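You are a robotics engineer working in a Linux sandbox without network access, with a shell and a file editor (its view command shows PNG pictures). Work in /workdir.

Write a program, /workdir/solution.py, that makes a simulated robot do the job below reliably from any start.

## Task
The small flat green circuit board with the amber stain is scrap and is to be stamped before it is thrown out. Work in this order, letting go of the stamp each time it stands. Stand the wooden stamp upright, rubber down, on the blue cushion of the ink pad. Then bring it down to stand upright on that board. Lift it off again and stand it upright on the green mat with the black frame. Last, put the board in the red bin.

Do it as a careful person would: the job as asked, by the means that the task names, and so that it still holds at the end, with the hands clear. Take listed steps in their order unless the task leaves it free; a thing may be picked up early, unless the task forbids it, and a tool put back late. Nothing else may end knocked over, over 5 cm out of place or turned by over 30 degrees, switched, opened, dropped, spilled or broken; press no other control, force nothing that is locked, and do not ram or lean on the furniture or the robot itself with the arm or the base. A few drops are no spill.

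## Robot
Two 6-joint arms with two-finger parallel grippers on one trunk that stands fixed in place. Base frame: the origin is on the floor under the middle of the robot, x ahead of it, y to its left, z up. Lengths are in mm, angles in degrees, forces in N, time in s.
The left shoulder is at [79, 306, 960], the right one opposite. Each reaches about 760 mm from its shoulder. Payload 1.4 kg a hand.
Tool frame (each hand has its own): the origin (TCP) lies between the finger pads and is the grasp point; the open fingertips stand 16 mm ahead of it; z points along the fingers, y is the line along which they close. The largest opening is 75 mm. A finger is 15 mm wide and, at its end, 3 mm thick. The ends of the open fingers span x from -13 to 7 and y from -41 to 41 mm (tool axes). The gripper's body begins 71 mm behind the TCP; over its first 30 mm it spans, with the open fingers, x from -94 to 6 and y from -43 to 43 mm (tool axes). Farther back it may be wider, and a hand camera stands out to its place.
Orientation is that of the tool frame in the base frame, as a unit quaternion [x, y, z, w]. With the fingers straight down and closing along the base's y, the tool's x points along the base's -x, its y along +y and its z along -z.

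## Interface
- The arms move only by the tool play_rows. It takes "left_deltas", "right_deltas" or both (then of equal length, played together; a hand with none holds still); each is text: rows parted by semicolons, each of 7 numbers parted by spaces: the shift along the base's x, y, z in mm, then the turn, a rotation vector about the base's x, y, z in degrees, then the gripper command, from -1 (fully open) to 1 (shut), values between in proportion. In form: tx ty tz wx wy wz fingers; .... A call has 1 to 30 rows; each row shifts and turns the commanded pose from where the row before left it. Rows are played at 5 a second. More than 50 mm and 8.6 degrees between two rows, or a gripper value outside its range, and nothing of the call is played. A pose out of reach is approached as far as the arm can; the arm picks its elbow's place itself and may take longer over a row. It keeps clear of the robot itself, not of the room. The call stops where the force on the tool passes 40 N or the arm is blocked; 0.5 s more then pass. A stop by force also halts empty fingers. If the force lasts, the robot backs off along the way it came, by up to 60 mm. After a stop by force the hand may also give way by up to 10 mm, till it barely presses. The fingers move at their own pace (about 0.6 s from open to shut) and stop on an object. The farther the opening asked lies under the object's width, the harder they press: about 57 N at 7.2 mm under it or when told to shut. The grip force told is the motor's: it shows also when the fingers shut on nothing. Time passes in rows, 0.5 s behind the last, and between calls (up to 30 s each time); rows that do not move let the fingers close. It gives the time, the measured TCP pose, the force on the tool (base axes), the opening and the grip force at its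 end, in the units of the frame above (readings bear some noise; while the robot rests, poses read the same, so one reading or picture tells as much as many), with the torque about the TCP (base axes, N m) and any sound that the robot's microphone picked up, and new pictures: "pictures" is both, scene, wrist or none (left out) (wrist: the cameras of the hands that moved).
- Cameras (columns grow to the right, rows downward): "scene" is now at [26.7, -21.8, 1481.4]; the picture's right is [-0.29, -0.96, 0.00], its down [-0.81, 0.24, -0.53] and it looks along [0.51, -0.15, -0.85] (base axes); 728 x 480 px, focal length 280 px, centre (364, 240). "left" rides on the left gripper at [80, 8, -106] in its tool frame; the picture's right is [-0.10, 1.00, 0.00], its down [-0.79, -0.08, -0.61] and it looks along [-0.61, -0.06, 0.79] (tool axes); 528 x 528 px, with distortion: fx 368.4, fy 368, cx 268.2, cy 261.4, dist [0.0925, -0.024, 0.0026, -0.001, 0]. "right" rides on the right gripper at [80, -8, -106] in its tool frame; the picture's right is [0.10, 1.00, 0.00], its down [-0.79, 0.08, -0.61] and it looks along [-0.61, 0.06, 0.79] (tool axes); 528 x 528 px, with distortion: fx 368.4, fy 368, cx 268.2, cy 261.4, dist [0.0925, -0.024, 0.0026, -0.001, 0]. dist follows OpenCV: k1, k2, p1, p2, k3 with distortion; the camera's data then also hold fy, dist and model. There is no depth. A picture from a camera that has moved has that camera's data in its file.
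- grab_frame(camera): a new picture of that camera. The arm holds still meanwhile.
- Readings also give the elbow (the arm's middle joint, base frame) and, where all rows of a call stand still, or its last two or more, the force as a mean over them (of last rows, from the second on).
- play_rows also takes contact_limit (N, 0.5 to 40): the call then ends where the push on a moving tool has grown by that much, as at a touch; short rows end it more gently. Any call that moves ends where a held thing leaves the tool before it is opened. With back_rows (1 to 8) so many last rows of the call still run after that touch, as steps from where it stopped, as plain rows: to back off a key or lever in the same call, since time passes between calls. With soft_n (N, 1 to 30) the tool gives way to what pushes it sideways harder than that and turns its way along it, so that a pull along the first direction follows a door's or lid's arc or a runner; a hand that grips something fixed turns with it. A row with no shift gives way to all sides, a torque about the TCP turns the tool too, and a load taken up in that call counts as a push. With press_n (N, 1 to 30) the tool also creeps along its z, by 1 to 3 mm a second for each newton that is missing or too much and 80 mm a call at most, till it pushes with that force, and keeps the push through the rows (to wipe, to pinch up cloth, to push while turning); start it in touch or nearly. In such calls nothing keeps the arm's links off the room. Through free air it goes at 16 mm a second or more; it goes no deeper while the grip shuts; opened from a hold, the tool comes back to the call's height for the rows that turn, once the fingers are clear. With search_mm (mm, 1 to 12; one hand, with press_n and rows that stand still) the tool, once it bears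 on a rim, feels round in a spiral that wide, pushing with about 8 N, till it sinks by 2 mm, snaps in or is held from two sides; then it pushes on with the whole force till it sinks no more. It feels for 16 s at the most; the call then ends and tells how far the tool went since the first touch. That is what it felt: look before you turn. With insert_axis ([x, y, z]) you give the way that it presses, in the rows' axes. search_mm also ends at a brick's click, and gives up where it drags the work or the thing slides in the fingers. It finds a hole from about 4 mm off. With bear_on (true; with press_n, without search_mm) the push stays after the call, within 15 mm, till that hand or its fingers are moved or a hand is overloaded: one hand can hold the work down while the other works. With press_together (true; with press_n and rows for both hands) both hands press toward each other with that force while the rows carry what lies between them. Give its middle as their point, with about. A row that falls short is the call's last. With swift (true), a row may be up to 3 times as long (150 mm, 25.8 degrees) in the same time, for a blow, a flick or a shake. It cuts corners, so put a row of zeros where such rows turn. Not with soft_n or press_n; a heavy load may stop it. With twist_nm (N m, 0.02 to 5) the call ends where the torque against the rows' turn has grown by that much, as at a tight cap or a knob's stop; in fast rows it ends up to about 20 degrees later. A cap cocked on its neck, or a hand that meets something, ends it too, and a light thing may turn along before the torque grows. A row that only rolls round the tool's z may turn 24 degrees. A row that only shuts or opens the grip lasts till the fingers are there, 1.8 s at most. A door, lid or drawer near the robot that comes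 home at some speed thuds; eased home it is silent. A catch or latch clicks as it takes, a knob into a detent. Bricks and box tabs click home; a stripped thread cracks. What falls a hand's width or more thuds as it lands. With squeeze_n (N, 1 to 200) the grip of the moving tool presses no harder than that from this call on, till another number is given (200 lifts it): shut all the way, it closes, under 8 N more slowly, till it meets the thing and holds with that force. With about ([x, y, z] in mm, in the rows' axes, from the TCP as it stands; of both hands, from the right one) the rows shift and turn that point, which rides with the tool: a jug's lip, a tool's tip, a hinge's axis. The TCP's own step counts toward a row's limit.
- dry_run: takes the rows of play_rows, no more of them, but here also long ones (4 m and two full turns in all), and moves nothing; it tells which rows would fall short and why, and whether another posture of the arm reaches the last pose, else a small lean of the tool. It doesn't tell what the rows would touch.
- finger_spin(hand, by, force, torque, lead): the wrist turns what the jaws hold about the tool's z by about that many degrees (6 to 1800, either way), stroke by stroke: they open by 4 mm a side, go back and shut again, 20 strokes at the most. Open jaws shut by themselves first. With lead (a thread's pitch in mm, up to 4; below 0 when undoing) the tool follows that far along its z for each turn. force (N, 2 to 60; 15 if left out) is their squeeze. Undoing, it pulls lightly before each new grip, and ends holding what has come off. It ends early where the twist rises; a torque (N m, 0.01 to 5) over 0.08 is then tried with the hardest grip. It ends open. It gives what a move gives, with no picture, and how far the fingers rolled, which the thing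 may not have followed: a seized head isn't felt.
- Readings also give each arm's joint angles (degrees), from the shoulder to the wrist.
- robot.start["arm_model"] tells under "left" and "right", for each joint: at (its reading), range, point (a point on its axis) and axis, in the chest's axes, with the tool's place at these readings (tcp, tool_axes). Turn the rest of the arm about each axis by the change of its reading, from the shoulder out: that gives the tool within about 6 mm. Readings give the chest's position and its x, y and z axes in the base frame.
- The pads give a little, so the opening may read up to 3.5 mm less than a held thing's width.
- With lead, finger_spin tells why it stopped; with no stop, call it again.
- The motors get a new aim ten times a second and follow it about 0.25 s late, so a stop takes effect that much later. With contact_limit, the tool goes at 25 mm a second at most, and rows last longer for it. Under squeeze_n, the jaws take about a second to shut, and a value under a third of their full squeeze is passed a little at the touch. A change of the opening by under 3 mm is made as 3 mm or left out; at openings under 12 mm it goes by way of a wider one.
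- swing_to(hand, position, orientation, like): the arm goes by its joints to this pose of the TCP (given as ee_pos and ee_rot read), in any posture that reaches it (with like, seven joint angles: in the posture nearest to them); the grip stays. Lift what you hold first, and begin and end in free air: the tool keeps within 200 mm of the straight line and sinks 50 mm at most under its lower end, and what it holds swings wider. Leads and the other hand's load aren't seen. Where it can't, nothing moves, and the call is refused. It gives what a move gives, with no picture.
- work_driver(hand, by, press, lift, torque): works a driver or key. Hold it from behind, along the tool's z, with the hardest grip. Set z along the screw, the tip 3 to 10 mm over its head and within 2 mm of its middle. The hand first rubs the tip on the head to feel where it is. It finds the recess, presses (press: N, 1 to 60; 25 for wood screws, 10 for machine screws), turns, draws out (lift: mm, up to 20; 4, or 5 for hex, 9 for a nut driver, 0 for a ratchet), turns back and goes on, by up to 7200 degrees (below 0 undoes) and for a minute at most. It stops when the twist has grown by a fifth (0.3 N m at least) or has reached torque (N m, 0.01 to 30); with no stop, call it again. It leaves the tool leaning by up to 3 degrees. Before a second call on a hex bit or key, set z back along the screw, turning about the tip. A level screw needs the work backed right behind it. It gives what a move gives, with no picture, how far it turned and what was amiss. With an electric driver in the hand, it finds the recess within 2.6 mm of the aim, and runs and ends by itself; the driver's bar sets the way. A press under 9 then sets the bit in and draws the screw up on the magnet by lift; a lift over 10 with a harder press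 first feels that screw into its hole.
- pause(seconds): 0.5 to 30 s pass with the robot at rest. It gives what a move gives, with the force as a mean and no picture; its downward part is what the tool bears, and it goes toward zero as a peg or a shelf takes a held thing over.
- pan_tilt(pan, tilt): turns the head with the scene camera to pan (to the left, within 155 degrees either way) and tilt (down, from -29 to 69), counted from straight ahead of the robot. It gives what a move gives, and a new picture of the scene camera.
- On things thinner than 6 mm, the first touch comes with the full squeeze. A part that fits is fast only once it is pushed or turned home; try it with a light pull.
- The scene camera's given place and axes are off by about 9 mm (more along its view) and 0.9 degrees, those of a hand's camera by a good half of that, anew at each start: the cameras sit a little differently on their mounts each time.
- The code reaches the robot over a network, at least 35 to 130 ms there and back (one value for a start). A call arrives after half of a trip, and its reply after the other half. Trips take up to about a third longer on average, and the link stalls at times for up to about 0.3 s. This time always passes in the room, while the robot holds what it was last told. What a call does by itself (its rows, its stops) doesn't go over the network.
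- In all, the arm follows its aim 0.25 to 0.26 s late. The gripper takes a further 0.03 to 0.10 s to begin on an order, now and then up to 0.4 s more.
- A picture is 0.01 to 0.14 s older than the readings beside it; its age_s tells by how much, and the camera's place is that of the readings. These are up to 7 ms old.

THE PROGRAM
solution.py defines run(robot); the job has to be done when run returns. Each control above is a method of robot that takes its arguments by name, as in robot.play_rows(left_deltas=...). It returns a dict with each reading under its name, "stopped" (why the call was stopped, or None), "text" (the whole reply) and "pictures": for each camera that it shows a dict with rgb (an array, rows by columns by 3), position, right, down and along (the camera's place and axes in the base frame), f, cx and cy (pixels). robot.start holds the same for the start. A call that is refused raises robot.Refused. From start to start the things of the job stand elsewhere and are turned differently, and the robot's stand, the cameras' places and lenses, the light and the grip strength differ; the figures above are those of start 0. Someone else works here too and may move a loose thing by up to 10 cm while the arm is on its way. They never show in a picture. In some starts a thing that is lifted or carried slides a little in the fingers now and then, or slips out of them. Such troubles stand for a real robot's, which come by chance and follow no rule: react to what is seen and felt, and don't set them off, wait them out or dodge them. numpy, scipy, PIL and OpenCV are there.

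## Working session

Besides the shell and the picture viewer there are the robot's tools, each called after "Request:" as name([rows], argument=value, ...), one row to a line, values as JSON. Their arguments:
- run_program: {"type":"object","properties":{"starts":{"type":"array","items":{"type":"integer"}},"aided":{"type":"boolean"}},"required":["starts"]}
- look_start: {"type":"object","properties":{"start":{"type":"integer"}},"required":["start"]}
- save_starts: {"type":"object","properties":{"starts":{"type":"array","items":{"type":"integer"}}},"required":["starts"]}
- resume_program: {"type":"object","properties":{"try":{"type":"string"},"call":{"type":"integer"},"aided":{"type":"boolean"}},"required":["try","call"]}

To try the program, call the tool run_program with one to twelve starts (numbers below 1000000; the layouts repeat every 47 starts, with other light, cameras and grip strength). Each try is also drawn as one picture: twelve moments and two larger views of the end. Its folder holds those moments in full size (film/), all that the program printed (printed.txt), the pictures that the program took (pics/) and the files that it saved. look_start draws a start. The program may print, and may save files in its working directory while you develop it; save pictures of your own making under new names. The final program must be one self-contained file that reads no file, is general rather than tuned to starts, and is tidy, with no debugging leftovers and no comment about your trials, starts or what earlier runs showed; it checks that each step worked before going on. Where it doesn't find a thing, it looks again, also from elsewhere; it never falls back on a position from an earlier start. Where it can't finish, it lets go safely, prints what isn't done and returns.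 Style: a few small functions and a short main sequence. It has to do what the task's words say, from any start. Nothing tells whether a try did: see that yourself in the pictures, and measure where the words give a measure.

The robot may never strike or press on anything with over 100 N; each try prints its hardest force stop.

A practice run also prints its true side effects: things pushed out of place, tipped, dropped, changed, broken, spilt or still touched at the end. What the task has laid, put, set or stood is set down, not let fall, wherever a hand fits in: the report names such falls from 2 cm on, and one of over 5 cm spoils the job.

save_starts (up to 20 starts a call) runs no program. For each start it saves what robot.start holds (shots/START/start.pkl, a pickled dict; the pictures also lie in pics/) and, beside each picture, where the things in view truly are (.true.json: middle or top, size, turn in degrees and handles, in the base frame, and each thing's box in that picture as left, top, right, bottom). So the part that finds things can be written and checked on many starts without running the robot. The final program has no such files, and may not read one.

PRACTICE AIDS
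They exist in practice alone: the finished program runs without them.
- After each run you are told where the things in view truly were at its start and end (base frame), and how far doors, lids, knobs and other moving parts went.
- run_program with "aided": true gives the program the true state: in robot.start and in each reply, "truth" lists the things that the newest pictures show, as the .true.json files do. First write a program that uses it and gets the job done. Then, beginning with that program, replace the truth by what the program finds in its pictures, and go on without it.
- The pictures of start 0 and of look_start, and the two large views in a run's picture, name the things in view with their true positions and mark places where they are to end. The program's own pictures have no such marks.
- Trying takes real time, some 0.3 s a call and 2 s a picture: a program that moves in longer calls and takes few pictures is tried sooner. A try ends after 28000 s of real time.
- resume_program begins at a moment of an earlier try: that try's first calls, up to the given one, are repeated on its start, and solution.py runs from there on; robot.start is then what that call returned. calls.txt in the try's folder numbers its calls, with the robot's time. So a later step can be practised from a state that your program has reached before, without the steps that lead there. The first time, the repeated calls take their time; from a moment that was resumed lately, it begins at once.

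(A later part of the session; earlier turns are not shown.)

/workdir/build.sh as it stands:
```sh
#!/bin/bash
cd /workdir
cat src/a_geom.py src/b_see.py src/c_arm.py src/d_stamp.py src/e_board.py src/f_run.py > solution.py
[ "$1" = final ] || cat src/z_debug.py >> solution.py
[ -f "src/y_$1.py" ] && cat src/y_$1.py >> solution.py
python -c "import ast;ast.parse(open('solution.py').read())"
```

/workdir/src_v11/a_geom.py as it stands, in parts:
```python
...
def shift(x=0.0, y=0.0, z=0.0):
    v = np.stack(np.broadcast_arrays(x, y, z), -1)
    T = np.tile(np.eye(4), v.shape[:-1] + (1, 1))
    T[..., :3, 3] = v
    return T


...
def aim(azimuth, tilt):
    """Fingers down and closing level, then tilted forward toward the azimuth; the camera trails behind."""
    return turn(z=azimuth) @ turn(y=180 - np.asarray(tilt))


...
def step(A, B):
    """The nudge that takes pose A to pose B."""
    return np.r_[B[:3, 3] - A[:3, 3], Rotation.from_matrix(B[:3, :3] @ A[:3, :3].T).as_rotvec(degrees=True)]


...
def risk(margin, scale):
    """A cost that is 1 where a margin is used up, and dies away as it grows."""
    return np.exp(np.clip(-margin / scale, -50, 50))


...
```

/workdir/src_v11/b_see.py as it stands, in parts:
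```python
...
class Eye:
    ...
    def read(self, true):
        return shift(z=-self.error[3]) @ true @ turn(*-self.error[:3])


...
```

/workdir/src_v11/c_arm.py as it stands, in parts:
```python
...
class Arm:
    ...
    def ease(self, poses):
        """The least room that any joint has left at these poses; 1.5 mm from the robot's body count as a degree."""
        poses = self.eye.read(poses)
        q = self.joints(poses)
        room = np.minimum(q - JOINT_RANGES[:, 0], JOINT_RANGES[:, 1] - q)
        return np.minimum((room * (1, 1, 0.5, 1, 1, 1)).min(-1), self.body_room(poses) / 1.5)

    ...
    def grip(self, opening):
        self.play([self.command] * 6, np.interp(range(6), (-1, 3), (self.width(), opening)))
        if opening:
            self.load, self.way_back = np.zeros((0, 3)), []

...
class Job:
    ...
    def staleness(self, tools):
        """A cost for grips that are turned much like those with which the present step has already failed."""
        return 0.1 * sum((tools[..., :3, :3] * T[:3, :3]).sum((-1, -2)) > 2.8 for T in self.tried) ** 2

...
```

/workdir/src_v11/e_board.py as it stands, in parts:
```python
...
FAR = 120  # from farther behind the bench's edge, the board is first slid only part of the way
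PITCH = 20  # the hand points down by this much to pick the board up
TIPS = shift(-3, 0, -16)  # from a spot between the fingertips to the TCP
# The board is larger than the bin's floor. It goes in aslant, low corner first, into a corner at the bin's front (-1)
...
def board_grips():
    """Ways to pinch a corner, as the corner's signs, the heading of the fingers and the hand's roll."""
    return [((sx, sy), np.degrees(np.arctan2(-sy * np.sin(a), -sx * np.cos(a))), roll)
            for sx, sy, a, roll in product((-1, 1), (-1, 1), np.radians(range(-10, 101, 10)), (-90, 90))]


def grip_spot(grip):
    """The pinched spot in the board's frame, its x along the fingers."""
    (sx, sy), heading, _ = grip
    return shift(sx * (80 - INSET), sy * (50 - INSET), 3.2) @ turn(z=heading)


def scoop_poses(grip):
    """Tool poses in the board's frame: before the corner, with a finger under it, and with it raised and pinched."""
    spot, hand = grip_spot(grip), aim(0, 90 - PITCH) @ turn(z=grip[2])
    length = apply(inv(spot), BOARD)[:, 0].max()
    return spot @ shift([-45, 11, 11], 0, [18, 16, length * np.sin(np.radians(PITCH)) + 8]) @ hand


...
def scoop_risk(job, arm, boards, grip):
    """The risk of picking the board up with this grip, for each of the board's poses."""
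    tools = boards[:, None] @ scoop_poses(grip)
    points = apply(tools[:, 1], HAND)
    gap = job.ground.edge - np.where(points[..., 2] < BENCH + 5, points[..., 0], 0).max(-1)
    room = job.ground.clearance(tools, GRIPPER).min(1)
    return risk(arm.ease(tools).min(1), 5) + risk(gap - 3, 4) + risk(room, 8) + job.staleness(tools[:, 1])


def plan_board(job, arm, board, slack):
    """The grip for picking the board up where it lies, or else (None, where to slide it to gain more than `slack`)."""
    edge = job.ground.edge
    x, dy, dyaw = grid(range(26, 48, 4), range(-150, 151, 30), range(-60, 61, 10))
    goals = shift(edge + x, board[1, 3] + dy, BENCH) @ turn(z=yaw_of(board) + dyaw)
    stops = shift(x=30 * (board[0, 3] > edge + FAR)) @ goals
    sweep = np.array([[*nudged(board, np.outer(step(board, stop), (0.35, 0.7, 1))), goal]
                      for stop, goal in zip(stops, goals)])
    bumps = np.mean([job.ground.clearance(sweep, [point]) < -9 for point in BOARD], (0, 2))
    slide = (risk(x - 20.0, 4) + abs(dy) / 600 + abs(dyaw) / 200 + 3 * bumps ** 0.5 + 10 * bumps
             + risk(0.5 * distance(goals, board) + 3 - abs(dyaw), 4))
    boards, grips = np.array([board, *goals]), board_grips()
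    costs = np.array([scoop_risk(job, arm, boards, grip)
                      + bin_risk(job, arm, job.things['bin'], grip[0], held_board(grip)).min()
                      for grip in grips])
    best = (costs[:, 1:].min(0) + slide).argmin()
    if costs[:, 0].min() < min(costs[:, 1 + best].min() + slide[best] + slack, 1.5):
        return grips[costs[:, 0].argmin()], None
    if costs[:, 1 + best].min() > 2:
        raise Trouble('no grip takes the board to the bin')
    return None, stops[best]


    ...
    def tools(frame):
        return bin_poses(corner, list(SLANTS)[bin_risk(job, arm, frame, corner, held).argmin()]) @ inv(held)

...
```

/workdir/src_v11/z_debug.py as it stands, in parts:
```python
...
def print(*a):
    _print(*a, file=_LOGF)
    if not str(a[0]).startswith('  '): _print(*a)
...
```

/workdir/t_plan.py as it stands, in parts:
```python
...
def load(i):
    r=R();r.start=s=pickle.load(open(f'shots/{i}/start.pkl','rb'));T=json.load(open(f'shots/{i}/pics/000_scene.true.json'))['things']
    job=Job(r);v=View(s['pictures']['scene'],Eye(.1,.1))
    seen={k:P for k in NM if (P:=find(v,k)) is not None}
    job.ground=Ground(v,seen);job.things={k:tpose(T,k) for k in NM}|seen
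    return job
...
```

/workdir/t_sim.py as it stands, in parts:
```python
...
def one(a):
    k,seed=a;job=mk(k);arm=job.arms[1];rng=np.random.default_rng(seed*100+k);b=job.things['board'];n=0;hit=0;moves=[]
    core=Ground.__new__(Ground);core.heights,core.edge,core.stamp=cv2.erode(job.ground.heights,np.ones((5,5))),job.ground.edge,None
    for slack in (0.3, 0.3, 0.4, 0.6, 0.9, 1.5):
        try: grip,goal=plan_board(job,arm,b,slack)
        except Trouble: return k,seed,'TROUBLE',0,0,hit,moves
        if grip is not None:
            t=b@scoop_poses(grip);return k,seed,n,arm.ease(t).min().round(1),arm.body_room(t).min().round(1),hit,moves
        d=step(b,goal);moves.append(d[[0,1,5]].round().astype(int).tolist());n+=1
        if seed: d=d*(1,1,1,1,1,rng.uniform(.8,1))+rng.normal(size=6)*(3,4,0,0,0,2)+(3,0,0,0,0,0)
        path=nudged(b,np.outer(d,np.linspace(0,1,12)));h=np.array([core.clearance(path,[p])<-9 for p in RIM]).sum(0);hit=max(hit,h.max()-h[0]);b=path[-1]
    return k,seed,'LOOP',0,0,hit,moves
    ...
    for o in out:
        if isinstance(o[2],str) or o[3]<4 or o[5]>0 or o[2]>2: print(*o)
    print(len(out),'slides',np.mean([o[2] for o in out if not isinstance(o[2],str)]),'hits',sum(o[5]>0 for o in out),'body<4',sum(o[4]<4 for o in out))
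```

```bash
cd /workdir && export OMP_NUM_THREADS=1 OPENBLAS_NUM_THREADS=1 && python - <<'E'
s=open('src/e_board.py').read()
def sub(a,b):
    global s
    assert s.count(a)==1,a
    s=s.replace(a,b)
sub("PITCH = 20  # the hand points down by this much to pick the board up\n","PITCHES = (20, 26)  # the hand points down by this much to pick the board up; the steeper, the more room behind it\n")
sub('''as the corner's signs, the heading of the fingers and the hand's roll."""
    return [((sx, sy), np.degrees(np.arctan2(-sy * np.sin(a), -sx * np.cos(a))), roll)
            for sx, sy, a, roll in product((-1, 1), (-1, 1), np.radians(range(-10, 101, 10)), (-90, 90))]''',
'''as the corner's signs, the heading of the fingers, and the hand's roll and pitch."""
    return [((sx, sy), np.degrees(np.arctan2(-sy * np.sin(a), -sx * np.cos(a))), *hand)
            for sx, sy, a, *hand in product((-1, 1), (-1, 1), np.radians(range(-10, 101, 10)), (-90, 90), PITCHES)]''')
sub("(sx, sy), heading, _ = grip","(sx, sy), heading, *_ = grip")
sub("aim(0, 90 - PITCH)","aim(0, 90 - grip[3])")
sub("np.radians(PITCH)","np.radians(grip[3])")
sub("""    return risk(arm.ease(tools).min(1), 5) + risk(gap - 3, 4) + risk(room, 8) + job.staleness(tools[:, 1])""",
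"""    return (risk(arm.ease(tools).min(1), 5) + risk(gap - 3, 4) + risk(room, 8) + job.staleness(tools[:, 1])
            + (grip[3] - PITCHES[0]) / 30)""")
sub("np.outer(step(board, stop), (0.35, 0.7, 1))","np.outer(step(board, stop), np.linspace(0.25, 1, 7))")
sub("3 * bumps ** 0.5 + 10 * bumps","7 * bumps ** 0.5 + 10 * bumps")
open('src/e_board.py','w').write(s)
E
awk 'length>120' src/[a-f]*.py; grep -n "PITCH" src/*.py | cut -c1-120
sed -i 's/return k,seed,n,arm.ease(t).min().round(1),arm.body_room(t).min().round(1),hit,moves/return k,seed,n,arm.ease(t).min().round(1),arm.body_room(t).min().round(1),hit,moves,grip[-1]/; s/or o\[2\]>2:/or o[2]>2 or o[-1]==26:/' t_sim.py; time python t_sim.py /tmp/sim_new.pkl 3; python - <<'E'
import pickle
a,b=(pickle.load(open(f'/tmp/sim_{n}.pkl','rb')) for n in ('old','new'))
for x,y in zip(a,b):
    if x[1]==0 and x[6]!=y[6]: print(x[0],x[3],x[6],'->',y[3],y[6],y[-1])
E
```

```text
src/e_board.py:6:PITCHES = (20, 26)  # the hand points down by this much to pick the board up; the steeper, the more roo
src/e_board.py:16:            for sx, sy, a, *hand in product((-1, 1), (-1, 1), np.radians(range(-10, 101, 10)), (-90, 9
src/e_board.py:61:            + (grip[3] - PITCHES[0]) / 30)
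2 2 2 19.7 92.6 0 [[-61, -90, 50], [-31, 0, 0]] 26
3 0 2 11.2 16.9 0 [[-151, 0, -30], [-30, 0, 0]] 26
3 1 2 9.5 14.3 0 [[-151, 0, -30], [-29, 0, 0]] 26
3 2 2 10.0 15.0 0 [[-151, 0, -30], [-32, 0, 0]] 26
4 0 2 9.5 14.3 0 [[-132, 0, 0], [-30, 0, 0]] 26
4 1 2 8.4 12.6 0 [[-132, 0, 0], [-35, 0, 0]] 26
4 2 2 7.9 12.0 0 [[-132, 0, 0], [-37, 0, 0]] 26
5 1 1 17.5 30.3 0 [[-58, -90, 50]] 26
5 2 1 20.4 40.3 0 [[-58, -90, 50]] 26
6 0 1 8.0 12.0 0 [[-83, 30, -30]] 26
6 1 1 8.0 12.0 0 [[-83, 30, -30]] 26
6 2 1 8.0 12.0 0 [[-83, 30, -30]] 26
10 0 2 7.9 12.0 0 [[-95, 0, -30], [-30, 0, 0]] 26
10 1 2 8.0 12.0 0 [[-95, 0, -30], [-33, 0, 0]] 26
10 2 2 8.0 12.0 0 [[-95, 0, -30], [-31, 0, 0]] 26
11 0 1 9.9 14.9 0 [[-32, 0, 0]] 26
11 1 1 9.8 14.7 0 [[-32, 0, 0]] 26
11 2 1 10.0 14.9 0 [[-32, 0, 0]] 26
12 0 2 9.8 14.6 0 [[-141, 0, 0], [-34, 0, 0]] 26
12 1 2 11.6 17.5 0 [[-141, 0, 0], [-40, 0, 0]] 26
12 2 2 9.6 14.4 0 [[-141, 0, 0], [-29, 0, 0]] 26
14 0 1 8.0 12.0 0 [[-45, 0, 0]] 26
14 1 1 8.1 12.2 0 [[-45, 0, 0]] 26
14 2 1 8.0 12.0 0 [[-45, 0, 0]] 26
16 1 1 21.7 32.5 0 [[-46, -90, -20]] 26
18 0 1 10.9 19.5 0 [[-40, -120, 40]] 26
18 1 1 10.7 16.0 0 [[-40, -120, 40]] 26
18 2 1 12.2 18.3 0 [[-40, -120, 40]] 26
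19 0 2 8.0 12.0 0 [[-83, 0, 0], [-30, 0, 0]] 26
19 1 2 8.0 12.0 0 [[-83, 0, 0], [-38, 0, 0]] 26
19 2 2 8.0 12.0 0 [[-83, 0, 0], [-31, 0, 0]] 26
20 0 2 8.0 12.0 0 [[-108, -30, -30], [-30, 0, 0]] 26
20 1 2 8.0 12.0 0 [[-108, -30, -30], [-36, 0, 0]] 26
20 2 2 8.0 12.0 0 [[-108, -30, -30], [-32, 30, 0]] 26
21 0 1 8.0 12.0 0 [[-71, 30, -20]] 26
21 1 1 6.0 12.0 0 [[-71, 30, -20]] 26
21 2 1 5.9 12.0 0 [[-71, 30, -20]] 26
22 0 2 8.0 12.0 0 [[-164, 0, 10], [-30, 0, 0]] 26
22 1 2 8.0 12.0 0 [[-164, 0, 10], [-32, 0, 0]] 26
22 2 2 8.0 12.0 0 [[-164, 0, 10], [-36, 0, 0]] 26
23 0 2 8.0 12.0 0 [[-96, 0, 30], [-30, 0, 0]] 26
23 1 2 8.0 12.0 0 [[-96, 0, 30], [-32, 0, 0]] 26
23 2 2 8.0 12.0 0 [[-96, 0, 30], [-31, 0, 0]] 26
24 0 1 12.8 19.2 0 [[-36, -90, 30]] 26
24 2 1 15.7 23.5 0 [[-36, -90, 30]] 26
26 0 2 14.8 22.3 0 [[-87, 0, 0], [-34, 0, 0]] 26
26 1 2 15.0 22.6 0 [[-87, 0, 0], [-37, -60, 0]] 26
26 2 2 14.9 22.3 0 [[-87, 0, 0], [-42, 0, 0]] 26
27 0 2 8.0 12.0 0 [[-101, 30, -30], [-34, 0, 0]] 26
27 1 2 7.7 12.0 0 [[-101, 30, -30], [-32, 30, 0]] 26
27 2 2 6.1 12.0 0 [[-101, 30, -30], [-39, 0, 0]] 26
28 0 2 7.9 12.0 0 [[-154, 60, 0], [-30, 0, 0]] 26
28 1 2 8.0 12.0 0 [[-154, 60, 0], [-28, 30, 0]] 26
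28 2 2 8.0 12.0 0 [[-154, 60, 0], [-35, 0, 0]] 26
29 0 2 8.0 12.0 0 [[-72, 0, 0], [-30, 0, 0]] 26
29 1 2 8.0 12.0 0 [[-72, 0, 0], [-28, 0, 0]] 26
29 2 2 8.0 12.0 0 [[-72, 0, 0], [-35, 0, 0]] 26
30 1 2 13.7 28.2 0 [[-97, 0, 20], [-40, -30, 10]] 26
32 0 1 8.0 12.0 0 [[-40, 0, 10]] 26
32 1 1 8.0 12.0 0 [[-40, 0, 10]] 26
32 2 1 6.2 12.0 0 [[-40, 0, 10]] 26
33 0 2 9.9 14.8 0 [[-97, 0, 0], [-30, -30, 0]] 26
33 1 3 9.8 14.7 0 [[-97, 0, 0], [-29, -30, 0], [-10, 30, 0]] 26
33 2 2 9.1 13.6 0 [[-97, 0, 0], [-37, -30, 0]] 26
36 0 2 9.6 14.4 0 [[-124, 0, 50], [-30, 0, 0]] 26
36 1 2 10.3 15.5 0 [[-124, 0, 50], [-32, -30, 0]] 26
36 2 2 8.6 15.6 0 [[-124, 0, 50], [-42, 0, 0]] 26
37 0 1 10.4 17.8 0 [[-45, 0, 0]] 26
37 1 1 11.8 17.7 0 [[-45, 0, 0]] 26
37 2 1 9.6 14.4 0 [[-45, 0, 0]] 26
38 0 2 8.6 12.8 0 [[-56, 0, 0], [-30, 0, 0]] 26
38 1 2 9.0 13.4 0 [[-56, 0, 0], [-31, 0, 0]] 26
38 2 2 8.6 12.8 0 [[-56, 0, 0], [-26, 0, 0]] 26
39 0 2 8.0 12.0 0 [[-148, 0, -10], [-30, 0, 0]] 26
39 1 2 8.0 12.0 0 [[-148, 0, -10], [-28, 0, 0]] 26
39 2 2 8.0 12.0 0 [[-148, 0, -10], [-26, 0, 0]] 26
40 0 1 8.5 12.7 0 [[-47, 0, 0]] 26
40 1 1 9.0 13.5 0 [[-47, 0, 0]] 26
41 0 2 8.0 12.0 0 [[-133, 0, 0], [-30, 0, 0]] 26
41 1 2 8.0 12.0 0 [[-133, 0, 0], [-38, 0, 0]] 26
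41 2 2 8.0 12.0 0 [[-133, 0, 0], [-37, 0, 0]] 26
42 0 2 8.0 12.0 0 [[-62, 0, 0], [-30, 0, 0]] 26
42 1 2 8.0 12.0 0 [[-62, 0, 0], [-26, 0, 0]] 26
42 2 2 8.0 12.0 0 [[-62, 0, 0], [-27, 0, 0]] 26
141 slides 1.6950354609929077 hits 0 body<4 0
3 9.0 [[-151, -60, -40], [-30, 0, 0]] -> 11.2 [[-151, 0, -30], [-30, 0, 0]] 26
4 9.4 [[-128, 0, -30], [-30, 0, 0]] -> 9.5 [[-132, 0, 0], [-30, 0, 0]] 26
6 1.0 [[-79, 30, -10]] -> 8.0 [[-83, 30, -30]] 26
10 7.5 [[-95, 150, 10], [-38, 60, 10]] -> 7.9 [[-95, 0, -30], [-30, 0, 0]] 26
11 5.8 [[-32, -60, 0]] -> 9.9 [[-32, 0, 0]] 26
12 6.5 [[-149, 0, -10], [-30, 0, 0]] -> 9.8 [[-141, 0, 0], [-34, 0, 0]] 26
14 1.0 [[-49, 0, 0]] -> 8.0 [[-45, 0, 0]] 26
18 4.9 [[-48, 60, 30]] -> 10.9 [[-40, -120, 40]] 26
19 5.1 [[-75, -30, -20], [-30, 0, 0]] -> 8.0 [[-83, 0, 0], [-30, 0, 0]] 26
20 6.5 [[-100, -30, 30], [-30, 0, 0]] -> 8.0 [[-108, -30, -30], [-30, 0, 0]] 26
21 8.4 [[-63, -90, 30]] -> 8.0 [[-71, 30, -20]] 26
22 8.1 [[-164, -30, -40], [-30, 0, 0]] -> 8.0 [[-164, 0, 10], [-30, 0, 0]] 26
23 11.3 [[-100, -90, -20], [-26, -90, -10]] -> 8.0 [[-96, 0, 30], [-30, 0, 0]] 26
24 8.1 [[-40, -120, 40]] -> 12.8 [[-36, -90, 30]] 26
26 7.5 [[-91, 0, 0], [-30, 0, 0]] -> 14.8 [[-87, 0, 0], [-34, 0, 0]] 26
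27 15.8 [[-101, 0, 50], [-34, -60, 0]] -> 8.0 [[-101, 30, -30], [-34, 0, 0]] 26
28 9.3 [[-142, 0, -60], [-30, -30, -10]] -> 7.9 [[-154, 60, 0], [-30, 0, 0]] 26
29 4.7 [[-68, -60, -40], [-30, 0, 0]] -> 8.0 [[-72, 0, 0], [-30, 0, 0]] 26
30 8.6 [[-109, -30, 20], [-22, 0, 0]] -> 10.0 [[-97, 0, 20], [-30, -30, 0]] 20
31 14.7 [[-78, 0, 30], [-30, 0, 0]] -> 14.7 [[-78, -30, 30], [-30, 0, 0]] 20
32 2.3 [[-36, 30, -10]] -> 8.0 [[-40, 0, 10]] 26
33 5.9 [[-89, 60, -20], [-38, 30, 0]] -> 9.9 [[-97, 0, 0], [-30, -30, 0]] 26
36 6.2 [[-124, -90, 50], [-30, 0, 0]] -> 9.6 [[-124, 0, 50], [-30, 0, 0]] 26
37 11.0 [[-45, -120, 0]] -> 10.4 [[-45, 0, 0]] 26
38 4.3 [[-56, -30, -10], [-30, 0, 0]] -> 8.6 [[-56, 0, 0], [-30, 0, 0]] 26
39 1.0 [[-152, 0, 0], [-30, 0, 0]] -> 8.0 [[-148, 0, -10], [-30, 0, 0]] 26
40 4.7 [[-43, 0, 0]] -> 8.5 [[-47, 0, 0]] 26
41 4.3 [[-125, 0, -20], [-30, 0, 0]] -> 8.0 [[-133, 0, 0], [-30, 0, 0]] 26
42 1.0 [[-62, 0, -10], [-30, 0, 0]] -> 8.0 [[-62, 0, 0], [-30, 0, 0]] 26
real	5m5.673s
user	8m42.454s
sys	1m16.624s
```

```bash
cd /workdir && export OMP_NUM_THREADS=1 OPENBLAS_NUM_THREADS=1 && cp src/e_board.py e_board_two_pitches.txt && cp src_v11/e_board.py src/e_board.py && python - <<'E'
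s=open('src/e_board.py').read()
def sub(a,b):
    global s
    assert s.count(a)==1,a
    s=s.replace(a,b)
sub("PITCH = 20  # the hand points down by this much to pick the board up\n","PITCH = 26  # the hand points down by this much to pick the board up; that keeps the gripper off the robot's beam\n")
sub("shift([-45, 11, 11], 0, [18, 16, length","shift([-45, 14, 14], 0, [18, 14, length")
sub("np.outer(step(board, stop), (0.35, 0.7, 1))","np.outer(step(board, stop), np.linspace(0.25, 1, 7))")
sub("3 * bumps ** 0.5 + 10 * bumps","7 * bumps ** 0.5 + 10 * bumps")
open('src/e_board.py','w').write(s)
E
awk 'length>120' src/[a-f]*.py; sed -i 's/ or o\[-1\]==26:/:/; s/o\[3\]<4/o[3]<6/' t_sim.py; time python t_sim.py /tmp/sim_26.pkl 4; python - <<'E'
import pickle,numpy as np
for n in ('old','new','26'):
    a=pickle.load(open(f'/tmp/sim_{n}.pkl','rb'))
    print(n,'ease',np.percentile([x[3] for x in a],(0,5,25,50)),'sideways',np.mean([sum(abs(m[1]) for m in x[6]) for x in a]).round(),'turn',np.mean([sum(abs(m[2]) for m in x[6]) for x in a]).round())
E
```

```text
2 2 2 3.3 60.3 0 [[-57, -90, 50], [-35, 0, 0]] 90
21 2 1 5.9 12.0 0 [[-71, 30, -20]] -90
21 3 1 5.9 12.0 0 [[-71, 30, -20]] -90
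33 1 3 9.2 13.8 0 [[-97, 0, 0], [-33, -30, 0], [-10, -30, 0]] -90
188 slides 1.7074468085106382 hits 0 body<4 0
old ease [0.6 1.  6.  8.2] sideways 51.0 turn 24.0
new ease [5.8 6.2 8.  9.5] sideways 28.0 turn 18.0
26 ease [3.3  7.14 8.   9.3 ] sideways 21.0 turn 18.0
real	4m2.302s
user	7m0.516s
sys	0m56.018s
```

```bash
cd /workdir && ./build.sh final && diff src_v11/solution_final.py.txt solution.py
```

```text
1015c1015
< PITCH = 20  # the hand points down by this much to pick the board up
---
> PITCH = 26  # the hand points down by this much to pick the board up; that keeps the gripper off the robot's beam
1038c1038
<     return spot @ shift([-45, 11, 11], 0, [18, 16, length * np.sin(np.radians(PITCH)) + 8]) @ hand
---
>     return spot @ shift([-45, 14, 14], 0, [18, 14, length * np.sin(np.radians(PITCH)) + 8]) @ hand
1078c1078
<     sweep = np.array([[*nudged(board, np.outer(step(board, stop), (0.35, 0.7, 1))), goal]
---
>     sweep = np.array([[*nudged(board, np.outer(step(board, stop), np.linspace(0.25, 1, 7))), goal]
1081c1081
<     slide = (risk(x - 20.0, 4) + abs(dy) / 600 + abs(dyaw) / 200 + 3 * bumps ** 0.5 + 10 * bumps
---
>     slide = (risk(x - 20.0, 4) + abs(dy) / 600 + abs(dyaw) / 200 + 7 * bumps ** 0.5 + 10 * bumps
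```

Request:
run_program(starts=[3155,3137,3163,3188,3191,3170])

```text
start 3155: the program ran to its end; ended at 309 s after 202 calls; force stops 0; side effects: none; picture: runs/058_start3155/film.png
truly, at the start (base frame, mm): rubber stamp middle [527.0, 335.0, 924.0], turned -23.0 degrees; ink pad top [543.0, 113.0, 899.0], turned 90.0 degrees; freshly soldered board middle [431.0, -64.0, 887.0], turned 39.0 degrees; cleaning jig middle [690.0, -100.0, 889.0], turned -90.0 degrees; red reject bin top [463.0, -267.0, 888.0], turned 118.0 degrees; red reject bin middle [462.0, -266.0, 907.0], turned 118.0 degrees; route card middle [620.0, 350.0, 886.0], turned -90.0 degrees; ink pad middle [507.0, 113.0, 893.0], turned 90.0 degrees; hexagon socket middle [655.0, -431.0, 916.0], turned to 0.0 degrees (shut 0.0, open 360.0); grey screw dish middle [660.0, -330.0, 892.0], turned -90.0 degrees; driver spindle middle [655.0, -455.0, 916.0], slid to -0.0 (shut 0.0, open 8.0); antistatic brush middle [640.0, 194.0, 902.0], turned -80.0 degrees; amber standoff driver middle [673.0, -570.0, 913.0], turned -180.0 degrees
truly, at the end (base frame, mm): rubber stamp middle [700.0, -104.0, 927.0], turned -99.0 degrees; ink pad top [543.0, 113.0, 899.0], turned 90.0 degrees; freshly soldered board middle [464.0, -274.0, 924.0], turned -63.0 degrees; cleaning jig middle [690.0, -100.0, 889.0], turned -90.0 degrees; red reject bin top [462.0, -279.0, 888.0], turned 117.0 degrees; red reject bin middle [461.0, -278.0, 907.0], turned 117.0 degrees
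truly, parts that move: hexagon socket turns from 0 (shut) to 360 (open) degrees: 0 at the start, 0 to 0 on the way, 0 at the end; driver spindle slides from 0 (shut) to 8 (open) mm: -0 at the start, -0 to -0 on the way, -0 at the end; feed rate dial turns from -45 (shut) to 45 (open) degrees: -45 at the start, -45 to -45 on the way, -45 at the end; conveyor main switch turns from -45 (shut) to 45 (open) degrees: 45 at the start, 45 to 45 on the way, 45 at the end; red stop button slides from 0 (shut) to 4 (open) mm: -0 at the start, -0 to -0 on the way, -0 at the end; green send button slides from 0 (shut) to 4 (open) mm: -0 at the start, -0 to -0 on the way, -0 at the end; blue return button slides from 0 (shut) to 4 (open) mm: -0 at the start, -0 to -0 on the way, -0 at the end; bowl feeder switch turns from -12 (shut) to 12 (open) degrees: -12 at the start, -12 to -12 on the way, -12 at the end
Done.

start 3137: the program ran to its end; ended at 277 s after 191 calls; force stops 0; side effects: none; picture: runs/058_start3137/film.png
truly, at the start (base frame, mm): rubber stamp middle [445.0, 67.0, 924.0], turned 150.0 degrees; ink pad top [500.0, -35.0, 899.0], turned -98.0 degrees; freshly soldered board middle [472.0, -222.0, 887.0], turned 14.0 degrees; cleaning jig middle [740.0, -250.0, 889.0], turned -90.0 degrees; red reject bin middle [549.0, -497.0, 907.0], turned 61.0 degrees; ink pad middle [536.0, -40.0, 893.0], turned -98.0 degrees; route card middle [670.0, 200.0, 886.0], turned -90.0 degrees; grey screw dish middle [710.0, -480.0, 892.0], turned -90.0 degrees
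truly, at the end (base frame, mm): rubber stamp middle [737.0, -251.0, 927.0], turned 70.0 degrees; ink pad top [500.0, -35.0, 899.0], turned -98.0 degrees; freshly soldered board middle [551.0, -520.0, 925.0], turned 58.0 degrees; cleaning jig middle [740.0, -250.0, 889.0], turned -90.0 degrees; red reject bin middle [571.0, -498.0, 907.0], turned 63.0 degrees
truly, parts that move: conveyor main switch turns from -45 (shut) to 45 (open) degrees: 45 at the start, 45 to 45 on the way, 45 at the end; hexagon socket turns from 0 (shut) to 360 (open) degrees: 0 at the start, 0 to 0 on the way, 0 at the end; driver spindle slides from 0 (shut) to 8 (open) mm: -0 at the start, -0 to -0 on the way, -0 at the end; feed rate dial turns from -45 (shut) to 45 (open) degrees: -45 at the start, -45 to -45 on the way, -45 at the end; bowl feeder switch turns from -12 (shut) to 12 (open) degrees: -12 at the start, -12 to -12 on the way, -12 at the end; green send button slides from 0 (shut) to 4 (open) mm: -0 at the start, -0 to -0 on the way, -0 at the end; red stop button slides from 0 (shut) to 4 (open) mm: -0 at the start, -0 to -0 on the way, -0 at the end
Done.

start 3163: the program ran to its end; ended at 314 s after 196 calls; force stops 0; side effects: none; picture: runs/058_start3163/film.png
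truly, at the start (base frame, mm): rubber stamp middle [550.0, 256.0, 924.0], turned 97.0 degrees; ink pad top [369.0, 123.0, 899.0], turned -4.0 degrees; freshly soldered board middle [398.0, 8.0, 887.0], turned -177.0 degrees; cleaning jig middle [690.0, -100.0, 889.0], turned -90.0 degrees; red reject bin top [418.0, -198.0, 888.0], turned -21.0 degrees; red reject bin middle [419.0, -199.0, 907.0], turned -21.0 degrees; ink pad middle [371.0, 159.0, 893.0], turned -4.0 degrees; route card middle [620.0, 350.0, 886.0], turned -90.0 degrees; hexagon socket middle [655.0, -431.0, 916.0], turned to 0.0 degrees (shut 0.0, open 360.0); grey screw dish middle [660.0, -330.0, 892.0], turned -90.0 degrees; driver spindle middle [655.0, -455.0, 916.0], slid to -0.0 (shut 0.0, open 8.0); antistatic brush middle [640.0, 220.0, 902.0], turned -80.0 degrees; amber standoff driver middle [673.0, -570.0, 913.0], turned -180.0 degrees
truly, at the end (base frame, mm): rubber stamp middle [701.0, -105.0, 927.0], turned 11.0 degrees; ink pad top [369.0, 123.0, 899.0], turned -3.0 degrees; freshly soldered board middle [399.0, -196.0, 924.0], turned 159.0 degrees; cleaning jig middle [690.0, -100.0, 889.0], turned -90.0 degrees; red reject bin top [416.0, -205.0, 888.0], turned -20.0 degrees; red reject bin middle [418.0, -206.0, 907.0], turned -20.0 degrees
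truly, parts that move: hexagon socket turns from 0 (shut) to 360 (open) degrees: 0 at the start, 0 to 0 on the way, 0 at the end; driver spindle slides from 0 (shut) to 8 (open) mm: -0 at the start, -0 to -0 on the way, -0 at the end; conveyor main switch turns from -45 (shut) to 45 (open) degrees: 45 at the start, 45 to 45 on the way, 45 at the end; green send button slides from 0 (shut) to 4 (open) mm: -0 at the start, -0 to -0 on the way, -0 at the end; bowl feeder switch turns from -12 (shut) to 12 (open) degrees: -12 at the start, -12 to -12 on the way, -12 at the end; red stop button slides from 0 (shut) to 4 (open) mm: -0 at the start, -0 to -0 on the way, -0 at the end; feed rate dial turns from -45 (shut) to 45 (open) degrees: -45 at the start, -45 to -45 on the way, -45 at the end; blue return button slides from 0 (shut) to 4 (open) mm: -0 at the start, -0 to -0 on the way, -0 at the end
Done.

start 3188: the program ran to its end; ended at 347 s after 227 calls; force stops 0; side effects: none; picture: runs/058_start3188/film.png
truly, at the start (base frame, mm): rubber stamp middle [417.0, 380.0, 924.0], turned 11.0 degrees; ink pad top [368.0, 160.0, 899.0], turned -142.0 degrees; freshly soldered board middle [523.0, -36.0, 887.0], turned 3.0 degrees; cleaning jig middle [690.0, -100.0, 889.0], turned -90.0 degrees; red reject bin top [399.0, -281.0, 888.0], turned -61.0 degrees; red reject bin middle [400.0, -282.0, 907.0], turned -61.0 degrees; ink pad middle [390.0, 131.0, 893.0], turned -142.0 degrees; route card middle [620.0, 350.0, 886.0], turned -90.0 degrees; driver spindle middle [655.0, -455.0, 916.0], slid to -0.0 (shut 0.0, open 8.0); hexagon socket middle [655.0, -431.0, 916.0], turned to 0.0 degrees (shut 0.0, open 360.0); steel screw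 middle [636.0, -345.0, 891.0], turned -41.0 degrees
truly, at the end (base frame, mm): rubber stamp middle [707.0, -132.0, 927.0], turned -3.0 degrees; ink pad top [368.0, 160.0, 899.0], turned -142.0 degrees; freshly soldered board middle [403.0, -274.0, 923.0], turned -58.0 degrees; cleaning jig middle [690.0, -100.0, 889.0], turned -90.0 degrees; red reject bin middle [410.0, -284.0, 907.0], turned -59.0 degrees
truly, parts that move: driver spindle slides from 0 (shut) to 8 (open) mm: -0 at the start, -0 to -0 on the way, -0 at the end; hexagon socket turns from 0 (shut) to 360 (open) degrees: 0 at the start, 0 to 0 on the way, 0 at the end; blue return button slides from 0 (shut) to 4 (open) mm: -0 at the start, -0 to -0 on the way, -0 at the end; red stop button slides from 0 (shut) to 4 (open) mm: -0 at the start, -0 to -0 on the way, -0 at the end; conveyor main switch turns from -45 (shut) to 45 (open) degrees: 45 at the start, 45 to 45 on the way, 45 at the end; green send button slides from 0 (shut) to 4 (open) mm: -0 at the start, -0 to -0 on the way, -0 at the end; feed rate dial turns from -45 (shut) to 45 (open) degrees: -45 at the start, -45 to -45 on the way, -45 at the end; bowl feeder switch turns from -12 (shut) to 12 (open) degrees: -12 at the start, -12 to -12 on the way, -12 at the end
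Done.

start 3191: the program ran to its end; ended at 305 s after 192 calls; force stops 0; side effects: none; picture: runs/058_start3191/film.png
truly, at the start (base frame, mm): rubber stamp middle [485.0, 354.0, 924.0], turned 29.0 degrees; ink pad top [441.0, 215.0, 899.0], turned 81.0 degrees; freshly soldered board middle [439.0, 6.0, 887.0], turned 62.0 degrees; cleaning jig middle [690.0, -50.0, 889.0], turned -90.0 degrees; red reject bin top [394.0, -231.0, 888.0], turned -161.0 degrees; red reject bin middle [393.0, -231.0, 907.0], turned -161.0 degrees; ink pad middle [405.0, 220.0, 893.0], turned 81.0 degrees; route card middle [620.0, 400.0, 886.0], turned -90.0 degrees; hexagon socket middle [655.0, -381.0, 916.0], turned to 0.0 degrees (shut 0.0, open 360.0); driver spindle middle [655.0, -405.0, 916.0], slid to -0.0 (shut 0.0, open 8.0); antistatic brush middle [640.0, 237.0, 902.0], turned -80.0 degrees; grey screw dish middle [660.0, -280.0, 892.0], turned -90.0 degrees; amber standoff driver middle [673.0, -520.0, 913.0], turned -180.0 degrees
truly, at the end (base frame, mm): rubber stamp middle [700.0, -42.0, 927.0], turned 93.0 degrees; ink pad top [441.0, 215.0, 899.0], turned 81.0 degrees; freshly soldered board middle [406.0, -231.0, 924.0], turned 16.0 degrees; cleaning jig middle [690.0, -50.0, 889.0], turned -90.0 degrees; red reject bin middle [409.0, -234.0, 907.0], turned -164.0 degrees; ink pad middle [405.0, 220.0, 893.0], turned 81.0 degrees
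truly, parts that move: hexagon socket turns from 0 (shut) to 360 (open) degrees: 0 at the start, 0 to 0 on the way, 0 at the end; driver spindle slides from 0 (shut) to 8 (open) mm: -0 at the start, -0 to -0 on the way, -0 at the end; feed rate dial turns from -45 (shut) to 45 (open) degrees: -45 at the start, -45 to -45 on the way, -45 at the end; conveyor main switch turns from -45 (shut) to 45 (open) degrees: 45 at the start, 45 to 45 on the way, 45 at the end; red stop button slides from 0 (shut) to 4 (open) mm: -0 at the start, -0 to -0 on the way, -0 at the end; blue return button slides from 0 (shut) to 4 (open) mm: -0 at the start, -0 to -0 on the way, -0 at the end; green send button slides from 0 (shut) to 4 (open) mm: -0 at the start, -0 to -0 on the way, -0 at the end; bowl feeder switch turns from -12 (shut) to 12 (open) degrees: -12 at the start, -12 to -12 on the way, -12 at the end
Done.

start 3170: the program ran to its end; ended at 310 s after 198 calls; force stops 0; side effects: none; picture: runs/058_start3170/film.png
truly, at the start (base frame, mm): rubber stamp middle [501.0, 229.0, 924.0], turned 28.0 degrees; ink pad top [404.0, 69.0, 899.0], turned -72.0 degrees; freshly soldered board middle [424.0, -81.0, 887.0], turned 174.0 degrees; cleaning jig middle [690.0, -100.0, 889.0], turned -90.0 degrees; red reject bin top [468.0, -297.0, 888.0], turned -102.0 degrees; red reject bin middle [468.0, -298.0, 907.0], turned -102.0 degrees; ink pad middle [439.0, 80.0, 893.0], turned -72.0 degrees; route card middle [620.0, 350.0, 886.0], turned -90.0 degrees; hexagon socket middle [655.0, -431.0, 916.0], turned to 0.0 degrees (shut 0.0, open 360.0); grey screw dish middle [660.0, -330.0, 892.0], turned -90.0 degrees; driver spindle middle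 [655.0, -455.0, 916.0], slid to -0.0 (shut 0.0, open 8.0); antistatic brush middle [580.0, 130.0, 902.0], turned -80.0 degrees; amber standoff driver middle [673.0, -570.0, 913.0], turned -180.0 degrees
truly, at the end (base frame, mm): rubber stamp middle [697.0, -99.0, 927.0], turned -2.0 degrees; ink pad top [404.0, 69.0, 899.0], turned -72.0 degrees; freshly soldered board middle [478.0, -287.0, 924.0], turned 82.0 degrees; cleaning jig middle [690.0, -100.0, 889.0], turned -90.0 degrees; red reject bin middle [478.0, -305.0, 907.0], turned -99.0 degrees
truly, parts that move: hexagon socket turns from 0 (shut) to 360 (open) degrees: 0 at the start, 0 to 0 on the way, 0 at the end; driver spindle slides from 0 (shut) to 8 (open) mm: -0 at the start, -0 to -0 on the way, -0 at the end; conveyor main switch turns from -45 (shut) to 45 (open) degrees: 45 at the start, 45 to 45 on the way, 45 at the end; bowl feeder switch turns from -12 (shut) to 12 (open) degrees: -12 at the start, -12 to -12 on the way, -12 at the end; green send button slides from 0 (shut) to 4 (open) mm: -0 at the start, -0 to -0 on the way, -0 at the end; feed rate dial turns from -45 (shut) to 45 (open) degrees: -45 at the start, -45 to -45 on the way, -45 at the end; red stop button slides from 0 (shut) to 4 (open) mm: -0 at the start, -0 to -0 on the way, -0 at the end; blue return button slides from 0 (shut) to 4 (open) mm: -0 at the start, -0 to -0 on the way, -0 at the end
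Done.
```

```bash
cd /workdir && ls && wc -l solution.py && export OMP_NUM_THREADS=1 OPENBLAS_NUM_THREADS=1 && python t_check.py 058
```

```text
build.sh
burn0.pkl
burn1.pkl
cal.py
col.py
e1.py
e2.py
e3.py
e4.py
e5.py
e_board_two_pitches.txt
ed.py
ex0.py
kin0.py
lay.pkl
lib.py
lie.pkl
mode_board.py
mont.py
pics
runs
shapefit.py
shots
sizefit.py
sizefit2.py
solution.py
src
src_v1
src_v10
src_v11
src_v2
src_v3
src_v4
src_v5
src_v6
src_v7
src_v8
src_v9
stampset.pkl
start0
t_ahead.py
t_all.sh
t_band.py
t_band2.py
t_bare.py
t_bin.py
t_body.py
t_body2.py
t_body3.py
t_body4.py
t_burn.py
t_burn.sh
t_burnshow.py
t_cap.py
t_check.py
t_crop.py
t_crop2.py
t_dbg.py
t_dec.py
t_far.py
t_find.py
t_ground.py
t_hand.py
t_head.py
t_hue.py
t_ih2.py
t_ih2.sh
t_inhand.py
t_joint.py
t_land.py
t_lay.py
t_lie.py
t_lie2.py
t_lie3.py
t_m.py
t_mat.py
t_mkburn.py
t_mkset.py
t_one.py
t_plan.py
t_plan2.py
t_plan3.py
t_push.py
t_q.py
t_real.py
t_rel.py
t_rel2.py
t_replay.py
t_scene.py
t_scene2.py
t_seat.py
t_shape.py
t_show.sh
t_sim.py
t_slide2.py
t_slide3.py
t_slides.py
t_stamp.py
t_succ.py
t_sum.py
t_sumrel.sh
t_tip.py
t_tmp.py
t_tmp2.py
t_track.py
t_true.py
t_var.py
t_var.sh
t_varshow.py
t_wb.py
tab.py
v
1267 solution.py
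runs/058_start3137 ['bench', 'cushion 7', 'board 32', 'mat 19'] Done.
runs/058_start3155 ['bench', 'cushion 8', 'board 29', 'mat 23'] Done.
runs/058_start3163 ['bench', 'cushion 14', 'board 32', 'mat 9'] Done.
runs/058_start3170 ['bench', 'cushion 8', 'board 32', 'mat 16'] Done.
runs/058_start3188 ['bench', 'cushion 12', 'board 33', 'mat 2'] Done.
runs/058_start3191 ['bench', 'cushion 5', 'board 32', 'mat 26'] Done.
```

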